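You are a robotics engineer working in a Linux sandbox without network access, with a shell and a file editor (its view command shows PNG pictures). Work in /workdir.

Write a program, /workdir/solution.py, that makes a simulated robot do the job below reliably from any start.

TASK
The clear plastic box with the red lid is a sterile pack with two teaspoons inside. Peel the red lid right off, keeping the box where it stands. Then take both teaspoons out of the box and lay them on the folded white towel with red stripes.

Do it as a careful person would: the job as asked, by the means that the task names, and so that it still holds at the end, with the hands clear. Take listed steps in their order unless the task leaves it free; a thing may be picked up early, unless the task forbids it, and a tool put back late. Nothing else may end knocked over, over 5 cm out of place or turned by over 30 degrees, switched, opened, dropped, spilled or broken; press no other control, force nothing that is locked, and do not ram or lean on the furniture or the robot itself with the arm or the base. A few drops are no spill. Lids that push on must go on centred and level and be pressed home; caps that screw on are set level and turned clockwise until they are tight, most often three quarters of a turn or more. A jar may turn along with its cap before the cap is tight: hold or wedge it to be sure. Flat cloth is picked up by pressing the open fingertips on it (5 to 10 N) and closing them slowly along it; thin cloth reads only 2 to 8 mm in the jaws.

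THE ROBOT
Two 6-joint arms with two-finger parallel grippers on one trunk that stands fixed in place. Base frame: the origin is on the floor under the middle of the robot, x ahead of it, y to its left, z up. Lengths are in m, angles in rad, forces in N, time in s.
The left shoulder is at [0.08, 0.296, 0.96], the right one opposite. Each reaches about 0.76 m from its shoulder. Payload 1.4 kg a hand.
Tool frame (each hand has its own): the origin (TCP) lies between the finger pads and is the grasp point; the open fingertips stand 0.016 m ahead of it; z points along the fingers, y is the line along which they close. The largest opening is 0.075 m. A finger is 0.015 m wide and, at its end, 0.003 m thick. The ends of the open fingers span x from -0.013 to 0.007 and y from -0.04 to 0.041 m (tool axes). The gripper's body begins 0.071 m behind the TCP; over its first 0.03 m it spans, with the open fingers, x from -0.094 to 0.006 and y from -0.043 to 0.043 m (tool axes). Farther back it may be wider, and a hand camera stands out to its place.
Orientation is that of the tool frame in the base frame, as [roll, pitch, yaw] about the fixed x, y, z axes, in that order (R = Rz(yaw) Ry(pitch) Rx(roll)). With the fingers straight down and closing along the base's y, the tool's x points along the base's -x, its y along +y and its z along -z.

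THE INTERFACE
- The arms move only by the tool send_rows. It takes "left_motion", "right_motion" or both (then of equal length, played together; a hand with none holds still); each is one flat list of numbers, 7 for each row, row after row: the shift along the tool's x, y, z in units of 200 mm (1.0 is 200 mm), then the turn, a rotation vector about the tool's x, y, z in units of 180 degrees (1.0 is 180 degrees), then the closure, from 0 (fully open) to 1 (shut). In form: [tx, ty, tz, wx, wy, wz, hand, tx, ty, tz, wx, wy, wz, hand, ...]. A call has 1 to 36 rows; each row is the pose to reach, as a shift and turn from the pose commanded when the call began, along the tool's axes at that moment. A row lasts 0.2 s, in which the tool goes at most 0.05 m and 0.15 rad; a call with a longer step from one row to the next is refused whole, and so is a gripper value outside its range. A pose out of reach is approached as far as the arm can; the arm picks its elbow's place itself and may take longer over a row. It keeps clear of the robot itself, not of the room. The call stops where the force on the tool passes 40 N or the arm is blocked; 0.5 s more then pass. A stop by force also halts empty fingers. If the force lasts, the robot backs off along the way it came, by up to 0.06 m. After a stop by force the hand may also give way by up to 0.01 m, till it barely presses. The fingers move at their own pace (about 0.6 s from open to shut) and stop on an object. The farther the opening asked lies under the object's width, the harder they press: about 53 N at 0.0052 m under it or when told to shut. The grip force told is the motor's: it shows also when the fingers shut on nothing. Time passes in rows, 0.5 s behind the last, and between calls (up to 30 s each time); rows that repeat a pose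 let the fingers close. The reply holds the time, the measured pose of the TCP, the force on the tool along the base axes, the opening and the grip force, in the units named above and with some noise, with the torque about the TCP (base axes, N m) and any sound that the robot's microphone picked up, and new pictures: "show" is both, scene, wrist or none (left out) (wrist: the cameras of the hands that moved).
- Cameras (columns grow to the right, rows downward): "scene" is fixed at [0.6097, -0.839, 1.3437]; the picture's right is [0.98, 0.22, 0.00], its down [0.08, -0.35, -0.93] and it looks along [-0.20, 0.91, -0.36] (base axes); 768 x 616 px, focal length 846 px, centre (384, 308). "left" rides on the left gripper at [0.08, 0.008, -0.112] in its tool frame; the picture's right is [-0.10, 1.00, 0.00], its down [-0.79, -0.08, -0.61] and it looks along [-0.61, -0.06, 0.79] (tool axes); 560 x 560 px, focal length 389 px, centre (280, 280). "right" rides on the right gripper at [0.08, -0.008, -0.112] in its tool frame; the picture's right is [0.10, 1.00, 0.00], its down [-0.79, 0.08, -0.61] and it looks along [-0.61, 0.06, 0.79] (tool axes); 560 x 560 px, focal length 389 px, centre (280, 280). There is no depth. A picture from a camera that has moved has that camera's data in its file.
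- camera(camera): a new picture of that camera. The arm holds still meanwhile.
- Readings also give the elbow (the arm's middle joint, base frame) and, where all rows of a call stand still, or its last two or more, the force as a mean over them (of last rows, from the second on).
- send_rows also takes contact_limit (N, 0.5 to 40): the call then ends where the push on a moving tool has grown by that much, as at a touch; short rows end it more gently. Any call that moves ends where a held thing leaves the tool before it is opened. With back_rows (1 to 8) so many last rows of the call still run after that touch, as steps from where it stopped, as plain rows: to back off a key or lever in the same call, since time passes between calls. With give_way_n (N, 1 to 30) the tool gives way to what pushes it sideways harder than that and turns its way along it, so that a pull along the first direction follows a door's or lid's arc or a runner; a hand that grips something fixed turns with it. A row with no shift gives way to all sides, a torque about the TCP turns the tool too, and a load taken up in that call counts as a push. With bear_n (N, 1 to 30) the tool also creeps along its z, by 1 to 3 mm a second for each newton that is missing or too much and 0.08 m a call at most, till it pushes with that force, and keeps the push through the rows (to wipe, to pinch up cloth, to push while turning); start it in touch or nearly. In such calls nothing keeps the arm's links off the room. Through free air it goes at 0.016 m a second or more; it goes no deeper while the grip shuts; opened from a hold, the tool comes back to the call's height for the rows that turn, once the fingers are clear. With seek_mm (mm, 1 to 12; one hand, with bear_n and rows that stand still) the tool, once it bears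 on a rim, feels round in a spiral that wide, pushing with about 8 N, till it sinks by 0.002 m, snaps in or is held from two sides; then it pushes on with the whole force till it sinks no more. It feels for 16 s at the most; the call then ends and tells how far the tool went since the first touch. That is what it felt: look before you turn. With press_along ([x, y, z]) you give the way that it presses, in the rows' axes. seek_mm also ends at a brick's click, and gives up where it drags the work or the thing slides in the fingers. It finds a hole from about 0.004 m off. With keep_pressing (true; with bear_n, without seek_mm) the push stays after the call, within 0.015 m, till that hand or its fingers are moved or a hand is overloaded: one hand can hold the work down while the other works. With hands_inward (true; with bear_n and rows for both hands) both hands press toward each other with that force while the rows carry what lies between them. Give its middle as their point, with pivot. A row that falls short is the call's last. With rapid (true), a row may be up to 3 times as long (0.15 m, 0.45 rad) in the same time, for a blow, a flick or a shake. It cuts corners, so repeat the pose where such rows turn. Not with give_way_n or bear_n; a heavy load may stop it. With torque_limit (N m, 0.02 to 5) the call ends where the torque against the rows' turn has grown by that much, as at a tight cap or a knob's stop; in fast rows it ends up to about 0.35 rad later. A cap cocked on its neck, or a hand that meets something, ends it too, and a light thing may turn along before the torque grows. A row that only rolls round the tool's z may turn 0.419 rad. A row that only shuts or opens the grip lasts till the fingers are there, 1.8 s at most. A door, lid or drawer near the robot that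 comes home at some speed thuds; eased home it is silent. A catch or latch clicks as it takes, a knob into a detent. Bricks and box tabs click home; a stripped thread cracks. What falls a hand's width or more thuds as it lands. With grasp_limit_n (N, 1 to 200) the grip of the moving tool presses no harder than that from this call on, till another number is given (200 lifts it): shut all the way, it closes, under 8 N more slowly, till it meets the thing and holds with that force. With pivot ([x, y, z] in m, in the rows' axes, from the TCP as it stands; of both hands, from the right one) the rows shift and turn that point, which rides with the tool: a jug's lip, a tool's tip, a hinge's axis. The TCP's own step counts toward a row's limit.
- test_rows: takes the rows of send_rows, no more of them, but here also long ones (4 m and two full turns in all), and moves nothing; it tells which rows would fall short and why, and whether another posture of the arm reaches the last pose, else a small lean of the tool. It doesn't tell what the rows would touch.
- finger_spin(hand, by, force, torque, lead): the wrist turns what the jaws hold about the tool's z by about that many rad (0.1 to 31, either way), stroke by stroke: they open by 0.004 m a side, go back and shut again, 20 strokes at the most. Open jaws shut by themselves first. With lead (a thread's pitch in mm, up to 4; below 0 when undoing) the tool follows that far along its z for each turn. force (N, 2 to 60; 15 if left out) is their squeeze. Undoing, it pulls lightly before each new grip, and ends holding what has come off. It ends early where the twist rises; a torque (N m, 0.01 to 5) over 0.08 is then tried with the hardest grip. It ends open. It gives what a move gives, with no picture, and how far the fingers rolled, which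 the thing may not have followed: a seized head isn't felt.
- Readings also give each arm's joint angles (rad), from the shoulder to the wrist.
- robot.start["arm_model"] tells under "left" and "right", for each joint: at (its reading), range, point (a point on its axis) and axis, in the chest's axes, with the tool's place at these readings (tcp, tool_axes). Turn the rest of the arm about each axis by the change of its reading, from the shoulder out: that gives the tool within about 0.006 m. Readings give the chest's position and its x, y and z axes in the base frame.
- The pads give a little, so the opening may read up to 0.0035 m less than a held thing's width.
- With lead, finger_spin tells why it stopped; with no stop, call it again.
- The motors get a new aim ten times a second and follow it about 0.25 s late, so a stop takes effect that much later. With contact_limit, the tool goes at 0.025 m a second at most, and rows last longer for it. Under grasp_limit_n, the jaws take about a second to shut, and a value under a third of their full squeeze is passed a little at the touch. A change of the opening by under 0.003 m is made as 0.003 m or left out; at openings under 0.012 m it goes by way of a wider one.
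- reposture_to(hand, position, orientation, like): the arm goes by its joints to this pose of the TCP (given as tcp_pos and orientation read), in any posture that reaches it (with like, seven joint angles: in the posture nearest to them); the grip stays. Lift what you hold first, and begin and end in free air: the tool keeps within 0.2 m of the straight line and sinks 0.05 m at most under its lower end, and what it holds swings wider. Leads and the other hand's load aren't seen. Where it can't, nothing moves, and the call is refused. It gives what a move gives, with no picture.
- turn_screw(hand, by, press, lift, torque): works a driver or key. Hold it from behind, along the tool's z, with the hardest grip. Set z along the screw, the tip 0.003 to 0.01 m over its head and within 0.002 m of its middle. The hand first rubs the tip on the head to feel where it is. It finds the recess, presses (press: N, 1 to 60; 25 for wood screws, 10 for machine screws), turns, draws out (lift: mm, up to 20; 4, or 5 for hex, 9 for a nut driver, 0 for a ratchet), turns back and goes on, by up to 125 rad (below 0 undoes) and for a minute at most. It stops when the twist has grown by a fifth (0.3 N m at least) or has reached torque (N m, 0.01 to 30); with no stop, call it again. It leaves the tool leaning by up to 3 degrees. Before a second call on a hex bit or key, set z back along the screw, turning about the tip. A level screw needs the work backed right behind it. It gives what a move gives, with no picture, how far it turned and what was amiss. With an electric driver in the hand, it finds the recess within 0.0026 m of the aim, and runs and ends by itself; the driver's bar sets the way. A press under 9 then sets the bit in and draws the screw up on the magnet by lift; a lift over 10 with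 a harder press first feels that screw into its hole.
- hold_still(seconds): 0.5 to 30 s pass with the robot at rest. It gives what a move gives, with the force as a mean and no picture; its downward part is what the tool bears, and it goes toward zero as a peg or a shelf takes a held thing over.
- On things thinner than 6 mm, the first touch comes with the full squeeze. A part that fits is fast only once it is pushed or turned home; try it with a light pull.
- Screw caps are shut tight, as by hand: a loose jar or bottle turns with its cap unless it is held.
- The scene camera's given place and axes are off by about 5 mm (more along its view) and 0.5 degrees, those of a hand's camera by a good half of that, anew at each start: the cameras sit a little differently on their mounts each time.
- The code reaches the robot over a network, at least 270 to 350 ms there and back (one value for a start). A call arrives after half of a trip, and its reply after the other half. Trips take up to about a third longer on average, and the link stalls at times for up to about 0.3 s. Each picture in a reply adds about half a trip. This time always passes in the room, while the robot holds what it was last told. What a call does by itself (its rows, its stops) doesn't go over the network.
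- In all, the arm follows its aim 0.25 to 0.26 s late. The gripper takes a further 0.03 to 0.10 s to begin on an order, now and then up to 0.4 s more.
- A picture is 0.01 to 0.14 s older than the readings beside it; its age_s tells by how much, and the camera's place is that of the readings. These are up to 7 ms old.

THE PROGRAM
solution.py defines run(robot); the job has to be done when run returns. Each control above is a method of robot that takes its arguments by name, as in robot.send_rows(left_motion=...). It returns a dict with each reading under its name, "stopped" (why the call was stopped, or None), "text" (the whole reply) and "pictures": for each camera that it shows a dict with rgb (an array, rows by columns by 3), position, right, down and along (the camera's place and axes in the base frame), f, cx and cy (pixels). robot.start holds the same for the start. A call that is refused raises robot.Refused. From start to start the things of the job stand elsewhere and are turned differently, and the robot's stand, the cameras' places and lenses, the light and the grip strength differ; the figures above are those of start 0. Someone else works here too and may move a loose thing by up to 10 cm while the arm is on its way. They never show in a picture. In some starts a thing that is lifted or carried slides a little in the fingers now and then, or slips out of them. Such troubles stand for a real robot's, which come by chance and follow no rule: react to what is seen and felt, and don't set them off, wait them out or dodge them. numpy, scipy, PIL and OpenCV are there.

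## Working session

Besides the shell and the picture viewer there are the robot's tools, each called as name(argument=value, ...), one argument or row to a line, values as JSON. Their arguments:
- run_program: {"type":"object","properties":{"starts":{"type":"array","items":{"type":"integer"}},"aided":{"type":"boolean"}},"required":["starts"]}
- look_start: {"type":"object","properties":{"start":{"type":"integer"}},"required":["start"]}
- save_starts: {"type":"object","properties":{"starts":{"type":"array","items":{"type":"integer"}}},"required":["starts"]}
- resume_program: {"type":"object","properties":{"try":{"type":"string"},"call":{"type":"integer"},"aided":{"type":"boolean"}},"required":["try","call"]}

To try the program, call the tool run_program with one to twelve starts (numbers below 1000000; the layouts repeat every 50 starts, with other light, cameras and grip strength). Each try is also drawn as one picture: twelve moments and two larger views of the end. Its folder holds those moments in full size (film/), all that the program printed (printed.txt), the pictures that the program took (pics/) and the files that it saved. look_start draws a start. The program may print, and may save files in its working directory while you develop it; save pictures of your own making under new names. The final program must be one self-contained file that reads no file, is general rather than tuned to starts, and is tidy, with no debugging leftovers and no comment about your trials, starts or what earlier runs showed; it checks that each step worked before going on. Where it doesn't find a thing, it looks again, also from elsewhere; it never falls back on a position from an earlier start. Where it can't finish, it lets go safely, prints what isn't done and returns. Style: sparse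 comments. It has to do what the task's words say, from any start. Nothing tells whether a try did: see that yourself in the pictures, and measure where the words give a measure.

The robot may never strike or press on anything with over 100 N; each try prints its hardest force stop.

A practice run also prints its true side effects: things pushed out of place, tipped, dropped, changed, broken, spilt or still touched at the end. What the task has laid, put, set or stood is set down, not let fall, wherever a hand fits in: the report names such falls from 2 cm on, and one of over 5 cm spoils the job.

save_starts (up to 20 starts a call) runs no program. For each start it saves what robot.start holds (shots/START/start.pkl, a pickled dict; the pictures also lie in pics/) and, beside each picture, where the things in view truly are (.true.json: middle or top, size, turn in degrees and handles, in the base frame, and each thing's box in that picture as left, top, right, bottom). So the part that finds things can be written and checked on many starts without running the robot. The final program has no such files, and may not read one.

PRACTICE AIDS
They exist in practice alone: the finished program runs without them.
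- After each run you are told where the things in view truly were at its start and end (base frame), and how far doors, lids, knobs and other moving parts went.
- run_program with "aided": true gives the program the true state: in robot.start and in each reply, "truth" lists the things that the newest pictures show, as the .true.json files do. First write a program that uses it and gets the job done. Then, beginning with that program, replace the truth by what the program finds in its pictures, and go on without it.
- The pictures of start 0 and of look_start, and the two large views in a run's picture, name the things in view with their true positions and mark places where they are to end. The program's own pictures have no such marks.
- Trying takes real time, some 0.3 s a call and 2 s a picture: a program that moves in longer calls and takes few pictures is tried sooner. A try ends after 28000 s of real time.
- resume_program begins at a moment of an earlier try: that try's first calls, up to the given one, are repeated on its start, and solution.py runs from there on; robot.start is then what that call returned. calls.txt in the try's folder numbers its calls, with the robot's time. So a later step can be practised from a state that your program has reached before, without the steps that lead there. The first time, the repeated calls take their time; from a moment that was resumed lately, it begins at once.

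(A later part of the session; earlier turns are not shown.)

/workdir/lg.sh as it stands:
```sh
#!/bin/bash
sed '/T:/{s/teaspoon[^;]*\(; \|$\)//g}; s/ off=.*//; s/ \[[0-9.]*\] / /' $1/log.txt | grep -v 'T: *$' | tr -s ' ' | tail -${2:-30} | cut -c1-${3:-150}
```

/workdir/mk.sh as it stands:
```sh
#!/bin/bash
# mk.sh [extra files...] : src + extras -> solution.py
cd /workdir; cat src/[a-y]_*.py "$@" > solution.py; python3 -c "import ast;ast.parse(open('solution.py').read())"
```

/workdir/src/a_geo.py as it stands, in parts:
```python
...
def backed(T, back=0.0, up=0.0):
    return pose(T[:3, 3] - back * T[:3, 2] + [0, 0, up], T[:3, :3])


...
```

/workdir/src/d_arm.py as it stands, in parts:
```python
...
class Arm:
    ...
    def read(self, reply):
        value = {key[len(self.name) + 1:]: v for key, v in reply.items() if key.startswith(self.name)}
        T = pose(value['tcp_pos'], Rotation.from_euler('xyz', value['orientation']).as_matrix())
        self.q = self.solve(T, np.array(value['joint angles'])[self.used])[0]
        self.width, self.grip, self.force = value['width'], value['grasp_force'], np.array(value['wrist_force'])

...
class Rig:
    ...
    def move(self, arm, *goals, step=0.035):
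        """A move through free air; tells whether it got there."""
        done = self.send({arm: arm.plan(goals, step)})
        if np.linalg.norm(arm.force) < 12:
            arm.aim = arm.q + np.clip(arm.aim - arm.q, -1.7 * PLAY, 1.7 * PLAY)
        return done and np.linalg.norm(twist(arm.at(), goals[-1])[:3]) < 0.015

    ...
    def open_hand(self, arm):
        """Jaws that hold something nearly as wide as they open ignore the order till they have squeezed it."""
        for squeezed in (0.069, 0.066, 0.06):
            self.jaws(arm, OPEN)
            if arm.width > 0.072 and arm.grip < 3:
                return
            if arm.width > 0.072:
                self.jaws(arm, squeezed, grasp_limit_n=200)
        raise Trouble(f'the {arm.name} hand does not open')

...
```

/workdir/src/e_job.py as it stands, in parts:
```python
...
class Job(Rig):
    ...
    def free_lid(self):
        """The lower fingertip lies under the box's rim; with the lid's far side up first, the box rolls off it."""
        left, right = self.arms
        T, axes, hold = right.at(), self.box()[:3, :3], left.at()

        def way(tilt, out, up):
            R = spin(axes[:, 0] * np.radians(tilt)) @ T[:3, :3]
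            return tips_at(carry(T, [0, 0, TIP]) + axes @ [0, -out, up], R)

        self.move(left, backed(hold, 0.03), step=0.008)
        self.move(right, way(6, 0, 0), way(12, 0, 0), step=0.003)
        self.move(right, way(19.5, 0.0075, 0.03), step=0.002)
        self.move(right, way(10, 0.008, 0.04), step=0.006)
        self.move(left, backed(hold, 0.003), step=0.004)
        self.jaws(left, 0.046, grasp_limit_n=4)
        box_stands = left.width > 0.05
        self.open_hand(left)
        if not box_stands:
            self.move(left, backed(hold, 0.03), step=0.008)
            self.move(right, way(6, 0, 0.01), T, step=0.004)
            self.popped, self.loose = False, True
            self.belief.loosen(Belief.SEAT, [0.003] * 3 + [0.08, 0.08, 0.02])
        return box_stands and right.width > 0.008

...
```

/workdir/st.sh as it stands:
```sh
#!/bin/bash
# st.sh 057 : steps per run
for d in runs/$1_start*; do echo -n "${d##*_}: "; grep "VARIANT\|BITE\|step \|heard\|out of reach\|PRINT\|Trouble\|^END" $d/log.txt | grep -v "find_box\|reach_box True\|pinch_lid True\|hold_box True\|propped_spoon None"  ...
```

run_program(
  starts=[30,31,32,33,34,35,36,37,38,39],
)

```text
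start 30: the program ran to its end; ended at 205 s after 108 calls; force stops 0; side effects: none; picture: runs/061_start30/film.png
truly, at the start (base frame, m): food box middle [0.55, 0.13, 0.93], turned 0.0 degrees; teaspoon middle [0.55, 0.142, 0.912], turned 1.0 degrees; folded tea towel middle [0.515, -0.159, 0.908], turned -16.0 degrees; teaspoon middle [0.55, 0.118, 0.911], turned 1.0 degrees; lid middle [0.55, 0.13, 0.959], turned 0.0 degrees; cutlery drawer middle [0.623, 0.406, 0.726], slid to 0.0 (shut 0.0, open 0.42); mug middle [0.72, 0.315, 0.947], turned -150.0 degrees; crockery cupboard door middle [0.427, -0.182, 0.475], turned to 0.0 degrees (shut 0.0, open 100.0)
truly, at the end (base frame, m): food box middle [0.548, 0.131, 0.93], turned 2.0 degrees; teaspoon middle [0.498, -0.16, 0.924], turned -45.0 degrees; folded tea towel middle [0.516, -0.16, 0.908], turned -17.0 degrees; teaspoon middle [0.538, -0.131, 0.924], turned -49.0 degrees; mug middle [0.72, 0.315, 0.947], turned -150.0 degrees; cutlery drawer middle [0.623, 0.406, 0.726], slid to 0.0 (shut 0.0, open 0.42)
truly, parts that move: cutlery drawer slides from 0 (shut) to 420 (open) mm: 0 at the start, 0 to 0 on the way, 0 at the end; crockery cupboard door turns from 0 (shut) to 100 (open) degrees: 0 at the start, 0 to 0 on the way, 0 at the end; kettle switch turns from 0 (shut) to 14 (open) degrees: 0 at the start, 0 to 0 on the way, 0 at the end

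start 31: the program ran to its end; ended at 239 s after 118 calls; force stops 0; side effects: none; picture: runs/061_start31/film.png
truly, at the start (base frame, m): food box middle [0.5, 0.08, 0.93], turned 0.0 degrees; teaspoon middle [0.5, 0.092, 0.912], turned 1.0 degrees; folded tea towel middle [0.492, -0.117, 0.908], turned -106.0 degrees; teaspoon middle [0.5, 0.068, 0.911], turned 1.0 degrees; cutlery drawer middle [0.573, 0.356, 0.726], slid to 0.0 (shut 0.0, open 0.42); lid middle [0.5, 0.08, 0.959], turned 0.0 degrees; crockery cupboard door middle [0.377, -0.232, 0.475], turned to 0.0 degrees (shut 0.0, open 100.0)
truly, at the end (base frame, m): food box middle [0.5, 0.078, 0.93], turned -1.0 degrees; teaspoon middle [0.481, -0.129, 0.924], turned -43.0 degrees; folded tea towel middle [0.498, -0.12, 0.908], turned -108.0 degrees; teaspoon middle [0.511, -0.091, 0.924], turned -34.0 degrees; lid middle [0.522, -0.313, 0.918], turned -32.0 degrees; cutlery drawer middle [0.573, 0.356, 0.726], slid to 0.0 (shut 0.0, open 0.42); side plate middle [0.72, 0.435, 0.91], turned -90.0 degrees; tumbler middle [0.7, 0.595, 0.946], turned -90.0 degrees
truly, parts that move: cutlery drawer slides from 0 (shut) to 420 (open) mm: 0 at the start, 0 to 0 on the way, 0 at the end; crockery cupboard door turns from 0 (shut) to 100 (open) degrees: 0 at the start, 0 to 0 on the way, 0 at the end

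start 32: the program ran to its end; ended at 278 s after 132 calls; force stops 0; side effects: none; picture: runs/061_start32/film.png
truly, at the start (base frame, m): food box middle [0.55, 0.18, 0.93], turned 0.0 degrees; teaspoon middle [0.55, 0.192, 0.912], turned 1.0 degrees; folded tea towel middle [0.525, -0.098, 0.908], turned -31.0 degrees; teaspoon middle [0.55, 0.168, 0.911], turned 1.0 degrees; lid middle [0.55, 0.18, 0.959], turned 0.0 degrees; cutlery drawer middle [0.623, 0.456, 0.726], slid to 0.0 (shut 0.0, open 0.42); turner middle [0.67, 0.283, 0.718], turned 0.0 degrees; wooden spoon middle [0.67, 0.345, 0.716], turned 0.0 degrees; mug middle [0.72, 0.365, 0.947], turned -150.0 degrees; cutlery tray middle [0.64, 0.54, 0.733], turned -90.0 degrees; mug middle [0.73, 0.24, 0.947], turned 160.0 degrees
truly, at the end (base frame, m): food box middle [0.548, 0.176, 0.93], turned -4.0 degrees; teaspoon middle [0.517, -0.125, 0.924], turned -62.0 degrees; folded tea towel middle [0.528, -0.1, 0.908], turned -31.0 degrees; teaspoon middle [0.546, -0.086, 0.924], turned -61.0 degrees; lid middle [0.576, -0.337, 0.918], turned -100.0 degrees; mug middle [0.72, 0.365, 0.947], turned -150.0 degrees
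truly, parts that move: cutlery drawer slides from 0 (shut) to 420 (open) mm: 0 at the start, 0 to 0 on the way, 0 at the end

start 33: the program ran to its end; ended at 212 s after 109 calls; force stops 0; side effects: none; picture: runs/061_start33/film.png
truly, at the start (base frame, m): food box middle [0.45, 0.03, 0.93], turned 0.0 degrees; teaspoon middle [0.45, 0.042, 0.912], turned 1.0 degrees; folded tea towel middle [0.519, -0.168, 0.908], turned -76.0 degrees; teaspoon middle [0.45, 0.018, 0.911], turned 1.0 degrees; lid middle [0.45, 0.03, 0.959], turned 0.0 degrees; mug middle [0.62, 0.215, 0.947], turned -150.0 degrees; cutlery drawer middle [0.523, 0.306, 0.726], slid to 0.0 (shut 0.0, open 0.42); side plate middle [0.67, 0.385, 0.91], turned -90.0 degrees; mug middle [0.63, 0.09, 0.947], turned 160.0 degrees; tumbler middle [0.65, 0.545, 0.946], turned -90.0 degrees
truly, at the end (base frame, m): food box middle [0.452, 0.029, 0.93], turned -2.0 degrees; teaspoon middle [0.479, -0.182, 0.924], turned -47.0 degrees; folded tea towel middle [0.519, -0.168, 0.908], turned -76.0 degrees; teaspoon middle [0.515, -0.156, 0.924], turned -41.0 degrees; lid middle [0.467, -0.403, 0.918], turned -102.0 degrees; mug middle [0.62, 0.215, 0.947], turned -150.0 degrees; side plate middle [0.67, 0.385, 0.91], turned -90.0 degrees; tumbler middle [0.65, 0.545, 0.946], turned -90.0 degrees; cutlery drawer middle [0.523, 0.306, 0.726], slid to 0.0 (shut 0.0, open 0.42); tea towel middle [0.735, -0.443, 0.903], its own corners [[0.566, -0.332, 0.901], [0.568, -0.337, 0.903], [0.575, -0.336, 0.904], [0.579, -0.336, 0.906]], 26% lying open; sponge middle [0.63, 0.675, 0.916]; mug middle [0.63, 0.09, 0.947], turned 160.0 degrees
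truly, parts that move: cutlery drawer slides from 0 (shut) to 420 (open) mm: 0 at the start, 0 to 0 on the way, 0 at the end; crockery cupboard door turns from 0 (shut) to 100 (open) degrees: 0 at the start, 0 to 0 on the way, 0 at the end; kettle switch turns from 0 (shut) to 14 (open) degrees: 0 at the start, 0 to 0 on the way, 0 at the end

start 34: the program ran to its end; ended at 208 s after 109 calls; force stops 0; side effects: none; picture: runs/061_start34/film.png
truly, at the start (base frame, m): food box middle [0.55, 0.18, 0.93], turned 0.0 degrees; teaspoon middle [0.55, 0.192, 0.912], turned 1.0 degrees; folded tea towel middle [0.502, -0.12, 0.908], turned -24.0 degrees; teaspoon middle [0.55, 0.168, 0.911], turned 1.0 degrees; lid middle [0.55, 0.18, 0.959], turned 0.0 degrees; cutlery drawer middle [0.623, 0.456, 0.726], slid to 0.0 (shut 0.0, open 0.42); turner middle [0.67, 0.283, 0.718], turned 0.0 degrees; wooden spoon middle [0.67, 0.345, 0.716], turned 0.0 degrees; mug middle [0.72, 0.365, 0.947], turned -150.0 degrees; cutlery tray middle [0.64, 0.54, 0.733], turned -90.0 degrees; mug middle [0.73, 0.24, 0.947], turned 160.0 degrees
truly, at the end (base frame, m): food box middle [0.552, 0.184, 0.93], turned 3.0 degrees; teaspoon middle [0.481, -0.134, 0.924], turned -44.0 degrees; folded tea towel middle [0.498, -0.126, 0.908], turned -22.0 degrees; teaspoon middle [0.518, -0.096, 0.924], turned -46.0 degrees; mug middle [0.72, 0.365, 0.947], turned -150.0 degrees
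truly, parts that move: cutlery drawer slides from 0 (shut) to 420 (open) mm: 0 at the start, 0 to 0 on the way, 0 at the end; kettle switch turns from 0 (shut) to 14 (open) degrees: 0 at the start, 0 to 0 on the way, 0 at the end

start 35: the program ran to its end; ended at 206 s after 106 calls; force stops 0; side effects: none; picture: runs/061_start35/film.png
truly, at the start (base frame, m): food box middle [0.55, 0.13, 0.93], turned 0.0 degrees; teaspoon middle [0.55, 0.142, 0.912], turned 1.0 degrees; folded tea towel middle [0.515, -0.2, 0.908], turned -2.0 degrees; teaspoon middle [0.55, 0.118, 0.911], turned 1.0 degrees; lid middle [0.55, 0.13, 0.959], turned 0.0 degrees; cutlery drawer middle [0.623, 0.406, 0.726], slid to 0.0 (shut 0.0, open 0.42); turner middle [0.67, 0.233, 0.718], turned 0.0 degrees; cutlery tray middle [0.64, 0.49, 0.733], turned -90.0 degrees; mug middle [0.72, 0.315, 0.947], turned -150.0 degrees; crockery cupboard door middle [0.427, -0.182, 0.475], turned to 0.0 degrees (shut 0.0, open 100.0)
truly, at the end (base frame, m): food box middle [0.551, 0.132, 0.93], turned 1.0 degrees; teaspoon middle [0.497, -0.206, 0.924], turned -48.0 degrees; folded tea towel middle [0.514, -0.199, 0.908], turned -3.0 degrees; teaspoon middle [0.539, -0.165, 0.924], turned -51.0 degrees; mug middle [0.72, 0.315, 0.947], turned -150.0 degrees
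truly, parts that move: cutlery drawer slides from 0 (shut) to 420 (open) mm: 0 at the start, 0 to 0 on the way, 0 at the end; crockery cupboard door turns from 0 (shut) to 100 (open) degrees: 0 at the start, 0 to 0 on the way, 0 at the end; kettle switch turns from 0 (shut) to 14 (open) degrees: 0 at the start, 0 to 0 on the way, 0 at the end

start 36: the program ran to its end; ended at 201 s after 108 calls; force stops 0; side effects: none; picture: runs/061_start36/film.png
truly, at the start (base frame, m): food box middle [0.5, 0.18, 0.93], turned 0.0 degrees; teaspoon middle [0.5, 0.192, 0.912], turned 1.0 degrees; folded tea towel middle [0.54, -0.051, 0.908], turned 130.0 degrees; teaspoon middle [0.5, 0.168, 0.911], turned 1.0 degrees; lid middle [0.5, 0.18, 0.959], turned 0.0 degrees; cutlery drawer middle [0.573, 0.456, 0.726], slid to 0.0 (shut 0.0, open 0.42); mug middle [0.67, 0.365, 0.947], turned -150.0 degrees; mug middle [0.68, 0.24, 0.947], turned 160.0 degrees
truly, at the end (base frame, m): food box middle [0.502, 0.183, 0.93], turned -3.0 degrees; teaspoon middle [0.549, -0.035, 0.924], turned -36.0 degrees; folded tea towel middle [0.541, -0.052, 0.908], turned 130.0 degrees; teaspoon middle [0.53, -0.073, 0.924], turned -40.0 degrees; lid middle [0.514, -0.293, 0.918], turned -100.0 degrees; mug middle [0.67, 0.365, 0.947], turned -150.0 degrees; mug middle [0.68, 0.24, 0.947], turned 160.0 degrees; side plate middle [0.72, 0.535, 0.91], turned -90.0 degrees
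truly, parts that move: cutlery drawer slides from 0 (shut) to 420 (open) mm: 0 at the start, 0 to 0 on the way, 0 at the end; kettle switch turns from 0 (shut) to 14 (open) degrees: 0 at the start, 0 to 0 on the way, 0 at the end

start 37: the program ran to its end; ended at 207 s after 107 calls; force stops 0; side effects: none; picture: runs/061_start37/film.png
truly, at the start (base frame, m): food box middle [0.5, 0.13, 0.93], turned 0.0 degrees; teaspoon middle [0.5, 0.142, 0.912], turned 1.0 degrees; folded tea towel middle [0.455, -0.069, 0.908], turned 150.0 degrees; teaspoon middle [0.5, 0.118, 0.911], turned 1.0 degrees; lid middle [0.5, 0.13, 0.959], turned 0.0 degrees; cutlery drawer middle [0.573, 0.406, 0.726], slid to 0.0 (shut 0.0, open 0.42); mug middle [0.67, 0.315, 0.947], turned -150.0 degrees; mug middle [0.68, 0.19, 0.947], turned 160.0 degrees
truly, at the end (base frame, m): food box middle [0.499, 0.132, 0.93], turned -2.0 degrees; teaspoon middle [0.435, -0.076, 0.924], turned -41.0 degrees; folded tea towel middle [0.455, -0.069, 0.908], turned 150.0 degrees; teaspoon middle [0.472, -0.054, 0.924], turned -45.0 degrees; lid middle [0.525, -0.308, 0.918], turned -110.0 degrees; mug middle [0.67, 0.315, 0.947], turned -150.0 degrees; mug middle [0.68, 0.19, 0.947], turned 160.0 degrees; side plate middle [0.72, 0.485, 0.91], turned -90.0 degrees
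truly, parts that move: cutlery drawer slides from 0 (shut) to 420 (open) mm: 0 at the start, 0 to 0 on the way, 0 at the end

start 38: the program ran to its end; ended at 207 s after 105 calls; force stops 0; side effects: none; picture: runs/061_start38/film.png
truly, at the start (base frame, m): food box middle [0.55, 0.13, 0.93], turned 0.0 degrees; teaspoon middle [0.55, 0.142, 0.912], turned 1.0 degrees; folded tea towel middle [0.547, -0.068, 0.908], turned 124.0 degrees; teaspoon middle [0.55, 0.118, 0.911], turned 1.0 degrees; lid middle [0.55, 0.13, 0.959], turned 0.0 degrees; cutlery drawer middle [0.623, 0.406, 0.726], slid to 0.0 (shut 0.0, open 0.42); turner middle [0.67, 0.233, 0.718], turned 0.0 degrees; cutlery tray middle [0.64, 0.49, 0.733], turned -90.0 degrees; wooden spoon middle [0.67, 0.295, 0.716], turned 0.0 degrees; mug middle [0.72, 0.315, 0.947], turned -150.0 degrees; crockery cupboard door middle [0.427, -0.182, 0.475], turned to 0.0 degrees (shut 0.0, open 100.0)
truly, at the end (base frame, m): food box middle [0.552, 0.13, 0.93], turned 1.0 degrees; teaspoon middle [0.549, -0.044, 0.924], turned -35.0 degrees; folded tea towel middle [0.547, -0.068, 0.908], turned 124.0 degrees; teaspoon middle [0.536, -0.085, 0.924], turned -40.0 degrees; lid middle [0.595, -0.301, 0.918], turned -103.0 degrees; mug middle [0.72, 0.315, 0.947], turned -150.0 degrees
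truly, parts that move: cutlery drawer slides from 0 (shut) to 420 (open) mm: 0 at the start, 0 to 0 on the way, 0 at the end; crockery cupboard door turns from 0 (shut) to 100 (open) degrees: 0 at the start, 0 to 0 on the way, 0 at the end

start 39: the program ran to its end; ended at 234 s after 118 calls; force stops 0; side effects: food box was pushed out of place; picture: runs/061_start39/film.png
truly, at the start (base frame, m): food box middle [0.55, 0.08, 0.93], turned 0.0 degrees; teaspoon middle [0.55, 0.092, 0.912], turned 1.0 degrees; folded tea towel middle [0.491, -0.103, 0.908], turned 91.0 degrees; teaspoon middle [0.55, 0.068, 0.911], turned 1.0 degrees; lid middle [0.55, 0.08, 0.959], turned 0.0 degrees; cutlery drawer middle [0.623, 0.356, 0.726], slid to 0.0 (shut 0.0, open 0.42); cutlery tray middle [0.64, 0.44, 0.733], turned -90.0 degrees; turner middle [0.67, 0.183, 0.718], turned 0.0 degrees; mug middle [0.72, 0.265, 0.947], turned -150.0 degrees; crockery cupboard door middle [0.427, -0.232, 0.475], turned to 0.0 degrees (shut 0.0, open 100.0)
truly, at the end (base frame, m): food box middle [0.491, 0.091, 0.93], turned 8.0 degrees; teaspoon middle [0.479, -0.112, 0.924], turned -41.0 degrees; folded tea towel middle [0.499, -0.108, 0.908], turned 91.0 degrees; teaspoon middle [0.521, -0.081, 0.924], turned -19.0 degrees; lid middle [0.55, -0.31, 0.918], turned -102.0 degrees; mug middle [0.72, 0.265, 0.947], turned -150.0 degrees
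truly, parts that move: cutlery drawer slides from 0 (shut) to 420 (open) mm: 0 at the start, 0 to 0 on the way, 0 at the end; crockery cupboard door turns from 0 (shut) to 100 (open) degrees: 0 at the start, 0 to 0 on the way, 0 at the end
```

```bash
cd /workdir; ./st.sh 061 400 | grep .; python3 dev/sum.py 061 | cut -c1-260
```

```text
start30:  heard: pop;pop_lid True;free_lid True;lid_is_off True [664. -60.] -90;lay_spoon True;lay_spoon True;
start31:  heard: pop;pop_lid True;free_lid True;lid_is_off True [ 520. -312.] -30;lay_spoon True;lay_spoon False;propped_spoon (array([491.3, 70.4, -3.1]), 16);lay_spoon True;
start32:  heard: pop;pop_lid True;free_lid True;lid_is_off True [ 572. -336.] 82;lay_spoon False;propped_spoon (array([547.4, 188.8, 4.1]), 10);lay_spoon True;lay_spoon False;lay_spoon True;
start33:  heard: pop;pop_lid True;free_lid True;lid_is_off True [ 460. -404.] 82;lay_spoon True;lay_spoon True;
start34:  heard: pop;pop_lid True;free_lid True;lid_is_off True [672. -28.] -90;lay_spoon True;lay_spoon True;
start35:  heard: pop;pop_lid True;free_lid True;lid_is_off True [668. -76.] 82;lay_spoon True;lay_spoon True;
start36:  heard: pop;pop_lid True;free_lid True;lid_is_off True [ 504. -300.] 82;lay_spoon True;lay_spoon True;
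start37:  heard: pop;pop_lid True;free_lid True;lid_is_off True [ 524. -308.] 75;lay_spoon True;lay_spoon True;
start38:  heard: pop;pop_lid True;free_lid True;lid_is_off True [ 584. -296.] 75;lay_spoon True;lay_spoon True;
start39:  heard: pop;pop_lid True;free_lid True;lid_is_off True [ 548. -308.] 82;lay_spoon True;lay_spoon True;
061_start30 hold 67.9 69.7 pulls 6 tilt 0 free 72.5  | open_hand/jaws:left | (left, 0, 54) 0.57 F; (left, 0, 54) 0.55 F z24/46 z25/43 | | l:61F,56F,24F r:60F,22F,21F l:47F,28F,23F r:58F,55F,35F
061_start31 hold 68.0 70.1 pulls 7 tilt 0 free 67.0 BAD lay_spoon | lay_lid/move:left carry_spoon/move:left | (left, 0, 54) 0.58 F; (left, 0, 54) 0.56 F; (left, 0, 54) 0.34 F z27/54 z26/53 | | l:56F,53F,29F r:49F,35F,27F l:48F,32F,26F r:51F,47F,33F
061_start32 hold 67.9 70.6 pulls 7 tilt 0 free 69.8 BAD lay_spoon lay_spoon | lay_lid/move:left carry_spoon/move:left carry_spoon/move:left | (left, 0, 54) 0.59 F; (left, 0, 54) 0.30 F; (left, 0, 54) 0.57 F; (left, 0, 54) 0.58 F z25/47 z31/42 | | l:62F,56F,22F
061_start33 hold 64.7 69.0 pulls 8 tilt 0 free 66.4  | lay_lid/move:left | (left, 0, 54) 0.58 F; (left, 0, 54) 0.51 F z31/39 z25/40 | | l:53F,52F,27F r:55F,18F,16F l:47F,36F,34F r:53F,48F,25F
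061_start34 hold 67.7 70.3 pulls 7 tilt 0 free 72.9  | open_hand/jaws:left lay_lid/move:left | (left, 0, 54) 0.59 F; (left, 0, 54) 0.54 F z26/51 z24/49 | | l:63F,57F,28F r:58F,25F,19F l:50F,28F,20F r:57F,50F
061_start35 hold 66.7 69.0 pulls 6 tilt 0 free 68.0  | lay_lid/move:left | (left, 0, 54) 0.63 F; (left, 0, 54) 0.59 F z28/37 z25/39 | | l:62F,59F,36F r:59F,29F,28F l:49F,26F r:56F,53F,52F
061_start36 hold 67.3 68.9 pulls 8 tilt 0 free 66.6  | lay_lid/move:left | (left, 0, 54) 0.53 F; (left, 0, 54) 0.50 F z26/53 z25/53 | | l:52F,51F,21F r:55F,28F,27F l:42F,29F,22F r:51F,48F,29F
061_start37 hold 67.8 70.7 pulls 6 tilt 0 free 69.9  | lay_lid/move:left | (left, 0, 54) 0.54 F; (left, 0, 54) 0.51 F z24/54 z23/54 | | l:61F,55F,26F r:56F,21F,16F l:40F,31F,23F r:51F,49F,39F
061_start38 hold 67.4 69.9 pulls 6 tilt 0 free 67.4  | lay_lid/move:left | (left, 0, 54) 0.55 F; (left, 0, 54) 0.57 F z24/50 z28/49 | | l:63F,57F,26F r:52F,33F,29F l:45F,43F,19F r:54F,48F,30F
061_start39 hold 67.7 69.8 pulls 5 tilt 0 free 72.4  | lay_lid/move:left | None 0.57 F; (left, 0, 54) 0.62 F; (left, 0, 54) 0.60 F z29/53 z25/51 | | l:45F,37F,36F l:34F,32F,26F r:50F,44F,37F l:61F,58F,32F r:52F,28F,17F l:58F,35F,22F r:50F,29F,26F r:46F,41F,38F
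```

```bash
cd /workdir; ./lg.sh runs/061_start39 1000 150 | awk '/step pinch_lid/{n++} n==1' | grep -v "pop_lid/load" | head -44; ls runs/061_start39/film runs/061_start39/pics
```

```text
 step pinch_lid True
#34 hold_box/jaws L tip=[-51.2 4.3 6.8] dip=4 lead=[ 2.3 1.2 -3.3] F=[-2.8 1.2 0.4] w=67.7 g=7 
#35 hold_box/jaws L tip=[-51.2 4.1 6.4] dip=4 lead=[ 2.3 1.3 -2.9] F=[-3.9 1.4 0.4] w=75.1 g=0 
#36 hold_box/move L tip=[-48.9 3.8 6.7] dip=4 lead=[ 1.8 0.2 -4.3] F=[-2. 2. 1.2] w=75.1 g=0 
#37 hold_box/jaws L tip=[-49. 2.5 6.6] dip=4 lead=[ 2. 1.3 -4. ] F=[-2.8 0.9 0.9] w=69.8 g=5 
 step hold_box True
#40 pop_lid/jaws L tip=[-47.7 4.9 7.3] dip=4 lead=[13.9 14.5 17.4] F=[-6.7 1.2 0.3] w=69.3 g=16 
 heard: pop
#44 g/pop_lid L tip=[-48.7 2.1 6.9] dip=4 lead=[ 1.6 1.7 -4.2] F=[-1.7 1. 0.3] w=69.1 g=16 
#44 g/pop_lid R tip=[-43.8 -42.3 64.1] dip=14 lead=[-5.3 -1.1 -6.7] F=[ 2.1 0.8 -1. ] w=16.7 g=56 
#45 open_hand/jaws L tip=[-48.3 2.5 6.8] dip=4 lead=[ 1.3 1.3 -4.1] F=[-2.9 1.5 0.7] w=75.1 g=0 
 step pop_lid True
#46 free_lid/move L tip=[-76. 13.4 7.7] dip=4 lead=[-2.4 -0.2 3.5] F=[ 2.6 -0.5 -3.2] w=75.1 g=0 
#47 free_lid/move R tip=[-40.6 -42.8 63.6] dip=2 lead=[-4.8 -1.6 -5.6] F=[0.5 0.5 1.1] w=16.4 g=56 
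#48 free_lid/move R tip=[-42.9 -50.3 96.9] dip=-6 lead=[ 0.4 -1.2 -7.7] F=[-3.5 -0.5 2.4] w=16.4 g=56 
#49 free_lid/move R tip=[-42.8 -49.7 100.7] dip=4 lead=[-0.6 1.8 9.8] F=[-5.9 -1.5 -1.7] w=16.4 g=55 
#50 free_lid/move L tip=[-51.3 2.6 7.6] dip=4 lead=[ 2.1 0.8 -3.3] F=[-2.3 1. 1.6] w=75.1 g=0 
#51 free_lid/jaws L tip=[-50.9 2.6 7.6] dip=4 lead=[ 1.5 0.5 -3.4] F=[-2.8 0.9 2. ] w=72.4 g=3 
#52 open_hand/jaws L tip=[-50.9 2.6 7.6] dip=4 lead=[ 1.5 0.5 -3.4] F=[-2.6 0.7 1.2] w=72.4 g=3 
 step free_lid True
#53 lay_lid/move R tip=[ -48.4 -341.7 60.5] dip=15 lead=[-1. 1.4 2.3] F=[ 2.8 0.4 -2.8] w=15.8 g=56 
#54 lay_lid/move R tip=[ -38.7 -341. 45.5] dip=25 lead=[ -5.8 -0.1 -14.7] F=[-4.5 -1.3 2.3] w=15.8 g=56 
#55 lay_lid/jaws R tip=[ -38.6 -340.5 44.9] dip=25 lead=[-0.2 -1.3 -3.4] F=[-2.3 -0.4 0.3] w=16.4 g=9 
#56 lay_lid/move R tip=[ -51.4 -339.3 9.4] dip=29 lead=[0. 0. 0.] F=[ 1. 0. -0.3] w=0.0 g=14 stopped in row 9 (right hand): the held thing left the to
#57 lay_lid/jaws R tip=[ -50. -339.4 12.3] dip=29 lead=[-1.3 0.1 -2.7] F=[-0.6 0.2 -0.7] w=25.9 g=0 
#58 lay_lid/move R tip=[ -63.4 -338.3 16.8] dip=29 lead=[-2.4 0.8 -0.3] F=[ 2.9 0.9 -1.5] w=25.9 g=0 
#59 lay_lid/move R tip=[ -81.9 -334.4 80.6] dip=28 lead=[1.9 0.9 4.9] F=[ 0.7 0.1 -1.7] w=25.9 g=0 
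#60 open_hand/jaws R tip=[ -81.9 -333.5 80.6] dip=28 lead=[ 1.9 -0.1 4.9] F=[ 0.2 -1.1 -2.2] w=75.1 g=0 
#61 withdraw/move R tip=[-113.1 -327.1 105. ] dip=28 lead=[-0.7 -0.7 1.2] F=[ 1. -1. -1.7] w=75.1 g=0 
#62 park/move R tip=[-217.6 -459.5 155.7] dip=61 lead=[ 0.2 -2.6 0. ] F=[-1.3 1.1 -2.3] w=75.1 g=0 
#63 open_hand/jaws L tip=[-50.8 2.1 7.5] dip=4 lead=[ 0. -0. 0.1] F=[ 0.4 0.1 -0.2] w=72.4 g=2 
#64 withdraw/move L tip=[-83.8 16.5 14.8] dip=4 lead=[-1.7 -1.8 5.2] F=[ 3.2 -1.4 -2.5] w=75.1 g=0 
#65 park/move L tip=[-213.1 294.4 154.1] dip=60 lead=[-0.1 0.9 1.6] F=[-4.1 -2.3 -4.7] w=75.1 g=0 
#66 look_at/move R tip=[ -66.7 -383.8 150. ] dip=68 lead=[ 1.1 0.1 -2.8] F=[-6.6 -1.2 -4.7] w=75.1 g=0 
#68 park/move R tip=[-217.7 -462. 157.5] dip=60 lead=[-3.1 4. -1.8] F=[ 2.7 -1.7 2.9] w=75.1 g=0 
#69 look_at/move L tip=[-77.6 33.6 137.6] dip=60 lead=[ 2.6 -1.1 -0.7] F=[-4.4 2.9 -2.7] w=75.1 g=0 
 step lid_is_off True [ 548. -308.] 82
 step propped_spoon None
#71 look_at/move L tip=[-74.5 33.3 140.1] dip=60 lead=[ 0.4 1.2 -3.1] F=[-5.6 2.4 -3.5] w=75.1 g=0 
 spoons left 0.45 [501.1 83. ] 11 F | 0.37 [532. -17.3] 175 F | 0.36 [507.6 107.6] 8 F 
#73 look_at/move L tip=[-79.9 5. 141.8] dip=59 lead=[-2.1 -0.3 -4.8] F=[-0.6 1.4 0.1] w=75.1 g=0 
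 spoons left 0.34 [511.3 68.4] 22 F | 0.32 [513.8 87.8] 22 F | 0.26 [518.5 160.4] -71 F 
#75 park/move L tip=[-213.2 291.2 157.1] dip=59 lead=[ 0.9 1.9 -0.8] F=[-1.3 -2.2 -3.4] w=75.1 g=0 
#76 look_at/move R tip=[-84.9 -63.9 122.8] dip=52 lead=[4.9 3.3 0.9] F=[-7.4 -7.5 -5.4] w=75.1 g=0 
runs/061_start39/film:
00_0s.png
01_19s.png
02_31s.png
03_51s.png
04_68s.png
05_86s.png
06_99s.png
07_122s.png
08_152s.png
09_180s.png
10_201s.png
11_234s.png

runs/061_start39/pics:
000_left.json
000_left.png
000_right.json
000_right.png
000_scene.json
000_scene.png
003_left.json
003_left.png
006_right.json
006_right.png
008_right.json
008_right.png
011_right.json
011_right.png
013_right.json
013_right.png
016_right.json
016_right.png
018_right.json
018_right.png
021_right.json
021_right.png
023_left.json
023_left.png
026_left.json
026_left.png
029_right.json
029_right.png
033_right.json
033_right.png
035_right.json
035_right.png
085_right.json
085_right.png
089_left.json
089_left.png
091_left.json
091_left.png
093_left.json
093_left.png
097_right.json
097_right.png
101_left.json
101_left.png
103_left.json
103_left.png
106_left.json
106_left.png
113_left.json
113_left.png
122_right.json
122_right.png
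126_left.json
126_left.png
128_left.json
128_left.png
135_left.json
135_left.png
144_right.json
144_right.png
146_right.json
146_right.png
```

View /workdir/runs/061_start39/film.png

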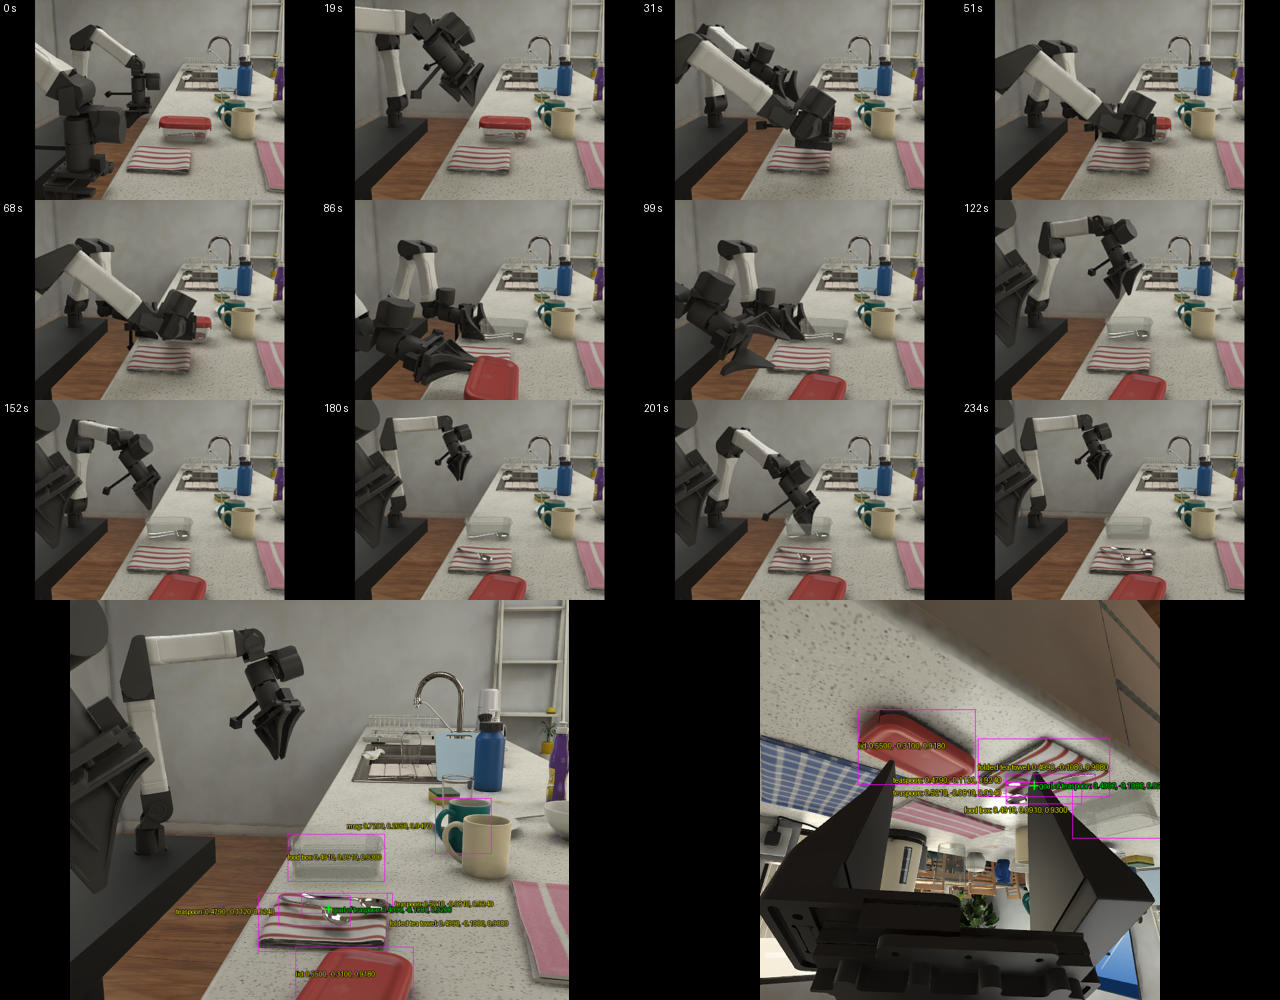

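```bash
cd /workdir; python3 - <<'E'
def edit(p,*pairs):
    s=open(p).read()
    for a,b in pairs:
        assert s.count(a)==1,(a,s.count(a)); s=s.replace(a,b)
    open(p,'w').write(s)
edit('src/d_arm.py',("if arm.width > 0.072 and arm.grip < 3:","if arm.width > 0.074 and arm.grip < 3:"),
 ("            if arm.width > 0.072:\n","            if arm.width > 0.071:\n"))
edit('src/e_job.py',("        self.move(left, backed(hold, 0.003), step=0.004)\n","        self.move(left, backed(hold, 0.001), backed(hold, 0.005), step=0.004)\n"))
E
grep -h "open_hand/jaws" runs/06[01]*/log.txt | grep -o " w=[0-9.]*" | sort | uniq -c | tr '\n' ' '; echo;  for s in 30 34; do ./lg.sh runs/061_start$s 1000 130 | awk '/free_lid\/jaws/{n=1} /lay_lid/{n=0} n'; done; ./lg.sh runs/061_start32 1000 130 | awk '/lid_is_off/{n++} n==1' | grep -v "park/\|look_at/" | head -48
```

```text
      1  w=67.9       1  w=68.6       1  w=69.0       2  w=72.4       1  w=72.5       1  w=72.6       1  w=72.9       7  w=74.5       5  w=74.6       2  w=74.7       6  w=74.8      21  w=74.9      28  w=75.0       7  w=75.1       2  w=75.2 
#51 free_lid/jaws L tip=[-50.5 5.6 5.8] dip=4 lead=[ 1.6 -0.3 -2.1] F=[-2.1 0. 1.4] w=72.5 g=3 
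#52 open_hand/jaws L tip=[-50.5 5.6 5.8] dip=4 lead=[ 1.6 -0.4 -2.1] F=[-2.7 -0.4 2.2] w=72.5 g=3 
#53 open_hand/jaws L tip=[-50.3 4.8 5.9] dip=4 lead=[0. 0. 0.] F=[-0.9 -0.2 -0.5] w=67.9 g=8 stopped in row 2 (left hand): the hel
#54 open_hand/jaws L tip=[-50.4 4.6 6.1] dip=4 lead=[ 0.1 0.2 -0.2] F=[-0.3 -0.6 0.2] w=74.9 g=0 
 step free_lid True
#52 free_lid/jaws L tip=[-46.8 5.7 8.9] dip=3 lead=[-0.3 -1.5 -1.5] F=[-1.4 2. -0.4] w=72.9 g=5 
#53 open_hand/jaws L tip=[-46.7 5.7 8.9] dip=3 lead=[-0.4 -1.5 -1.5] F=[-1.3 1.9 -1.5] w=72.9 g=6 
#54 open_hand/jaws L tip=[-46.8 5.7 8.8] dip=3 lead=[0. 0. 0.] F=[-1.7 0.7 0.4] w=69.0 g=6 stopped in row 2 (left hand): the held 
#55 open_hand/jaws L tip=[-46.7 6.2 8.9] dip=3 lead=[-0.1 -0.5 -0.1] F=[-0.1 -0.5 -0.1] w=74.9 g=0 
 step free_lid True
 step lid_is_off True [ 572. -336.] 82
 step propped_spoon None
 spoons left 0.62 [560.2 192. ] -5 F | 0.56 [554.7 167.9] -3 F | 0.22 [685.6 290.6] 76 F 
#74 take_spoon/move L tip=[-58.2 6.5 95.5] dip=54 lead=[-0.5 -0.8 4.2] F=[-0.1 0.8 -0.4] w=53.8 g=0 
#76 take_spoon/move L tip=[ 6.6 10.1 40.6] dip=53 lead=[ 0.4 2. -1.3] F=[ 2.8 -0.8 0.9] w=17.9 g=0 
#77 take_spoon/move L tip=[ 6.7 11. 10. ] dip=54 lead=[-0.2 3. -7.3] F=[ 0.6 -0.5 2.4] w=17.9 g=0 
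#78 take_spoon/jaws L tip=[ 8.1 11.8 10. ] dip=53 lead=[-1.4 2.3 -7.2] F=[-0.4 -1. 1.7] w=4.7 g=22 
 take ('left', 0, 54) refit 0.59 [ 3.9 -0.7 2.1] F
#79 carry_spoon/move L tip=[ 7.3 11.8 55.7] dip=53 lead=[0. 0. 0.] F=[ 3.7 -2.1 0.5] w=0.0 g=38 stopped in row 6 (left hand): the 
 step lay_spoon False
 step propped_spoon (array([547.4, 188.8, 4.1]), 10)
#84 take_spoon/move L tip=[-72.2 -5.3 105. ] dip=53 lead=[-1.9 -0.1 -0.4] F=[ 5.3 -0.9 0.9] w=26.1 g=0 
#85 take_spoon/move L tip=[-8.3 8.2 53.7] dip=53 lead=[-1.5 1.3 -2.8] F=[ 3.5 -2.4 2. ] w=26.1 g=0 
#86 take_spoon/move L tip=[-9.7 7.2 23.3] dip=53 lead=[ -1.1 0.3 -10.9] F=[0.6 0. 2.2] w=26.1 g=0 
#87 take_spoon/jaws L tip=[-9.5 7.2 21.1] dip=53 lead=[-1.3 0.3 -7.9] F=[-2.6 0.5 0.2] w=2.0 g=21 
 take ('left', 0, 54) refit 0.30 [ 9.7 -32.7 -7.7] F
#88 carry_spoon/move L tip=[-9.6 8.2 97.5] dip=53 lead=[ 0.5 -1.2 -5.7] F=[-2.1 1.4 -1.6] w=2.0 g=21 
#89 carry_spoon/move L tip=[ -82.8 -269.3 74.8] dip=48 lead=[ 0. -5.5 -1.3] F=[ 0.6 -1.2 -0.4] w=2.0 g=21 
 see_towel left True 0.47 [524. -94.] -29
#91 carry_spoon/move L tip=[ -37. -296.1 62.4] dip=45 lead=[ 1.3 0.5 -5.6] F=[-6.5 5.4 -1.5] w=2.0 g=21 
#92 carry_spoon/move L tip=[ -36. -298.6 31.2] dip=46 lead=[ -3.6 3.8 -16.2] F=[-10.5 10.2 -0.9] w=2.0 g=21 
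#93 lay_spoon/jaws L tip=[ -36. -297.1 25. ] dip=47 lead=[ -3.7 2.4 -10.1] F=[-4.5 4.3 0.6] w=17.9 g=0 
#94 lay_spoon/move L tip=[ -41. -291.1 47.5] dip=47 lead=[-2.3 1.9 15.4] F=[ 2.3 -1.7 -1.4] w=17.9 g=0 
 step lay_spoon True
 see_towel right True 0.73 [ 522. -106.] -30
 spoons right 0.51 [ 515.7 -128. ] -57 F | 0.22 [ 565.9 -172.7] 56 F | 0.18 [ 574.7 -235.9] 35 F 
 step propped_spoon None
 spoons left 0.54 [557. 163.9] -5 F | 0.24 [672.4 295.6] 81 F | 0.22 [508.8 123. ] -44 F 
#105 take_spoon/move L tip=[-60.7 1.2 96.9] dip=53 lead=[-2.8 -1. 2.9] F=[ 4.7 -0.8 1.5] w=17.9 g=0 
#107 take_spoon/move L tip=[ 0.2 -17.3 40. ] dip=52 lead=[-1.1 -0.3 -7.4] F=[0.5 0.7 1.8] w=17.9 g=0 
#108 take_spoon/move L tip=[ 0.4 -16.9 10.9] dip=53 lead=[-1.5 1.2 -8.5] F=[ 1.3 -1.1 1.5] w=17.9 g=0 
#109 take_spoon/jaws L tip=[ 0.9 -16.7 9.7] dip=53 lead=[-2. 1.2 -7. ] F=[1. 0.8 1.3] w=5.1 g=22 
 take ('left', 0, 54) refit 0.57 [0. 1.4 2.1] F
#110 carry_spoon/move L tip=[ 1.9 -16.1 51.4] dip=53 lead=[0. 0. 0.] F=[ 0.4 -0.1 0.5] w=0.0 g=38 stopped in row 5 (left hand): th
 step lay_spoon False
 step propped_spoon None
 spoons left 0.52 [556.5 166.8] -1 F | 0.25 [519.5 38. ] -129 F | 0.22 [563.7 148.3] -3 F 
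#117 take_spoon/move L tip=[-64.1 -0.5 95.8] dip=54 lead=[0.3 3.2 3.7] F=[ 0.8 -1.5 0.6] w=17.9 g=0 
#119 take_spoon/move L tip=[ -1.8 -15. 35.7] dip=53 lead=[ 0.7 1.1 -3.1] F=[-4.5 -0.2 -0.5] w=17.9 g=0 
#120 take_spoon/move L tip=[ -1.7 -16. 10.1] dip=53 lead=[-0.2 0.4 -7.6] F=[-0.5 0.3 2. ] w=17.9 g=0 
#121 take_spoon/jaws L tip=[ -0.8 -16.4 9.8] dip=53 lead=[-2.2 1. -7.8] F=[-0.3 0.5 2.3] w=5.1 g=22 
 take ('left', 0, 54) refit 0.58 [ 0.1 2.4 -0.2] F
#122 carry_spoon/move L tip=[ -0.4 -15.8 81.7] dip=53 lead=[ 0.3 -0.2 0.4] F=[-2.1 1.5 -1.8] w=5.1 g=22 
#123 carry_spoon/move L tip=[ -35.1 -246.5 66.2] dip=42 lead=[-0.3 -3.2 -4. ] F=[-6. 4.1 -1.3] w=5.1 g=22 
 see_towel left True 0.38 [528. -94.] -29
#125 carry_spoon/move L tip=[ -6.1 -273.2 49.1] dip=41 lead=[ 1.7 -3.7 -2.3] F=[-7.5 5.3 -2.7] w=5.1 g=21 
#126 carry_spoon/move L tip=[ -5.9 -275.8 30.8] dip=42 lead=[ -3.7 0. -16.2] F=[-4.3 2.9 1.2] w=5.1 g=21 
#127 lay_spoon/jaws L tip=[ -6. -275.8 30.7] dip=42 lead=[ -3.5 -0.1 -12.2] F=[-3.1 2.6 0.4] w=17.9 g=0 
```

```bash
cd /workdir && ./mk.sh dev/dbg.py && wc -l solution.py src/*.py && ls
```

```text
  1363 solution.py
    83 src/a_geo.py
   228 src/b_vis.py
   122 src/c_spoon.py
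   260 src/d_arm.py
   307 src/e_job.py
   206 src/f_spoons.py
    15 src/g_run.py
  2584 total
dev
lg.sh
mk.sh
mont.py
old
pics
pp.sh
runs
shots
solution.py
src
st.sh
start0
summ.py
```

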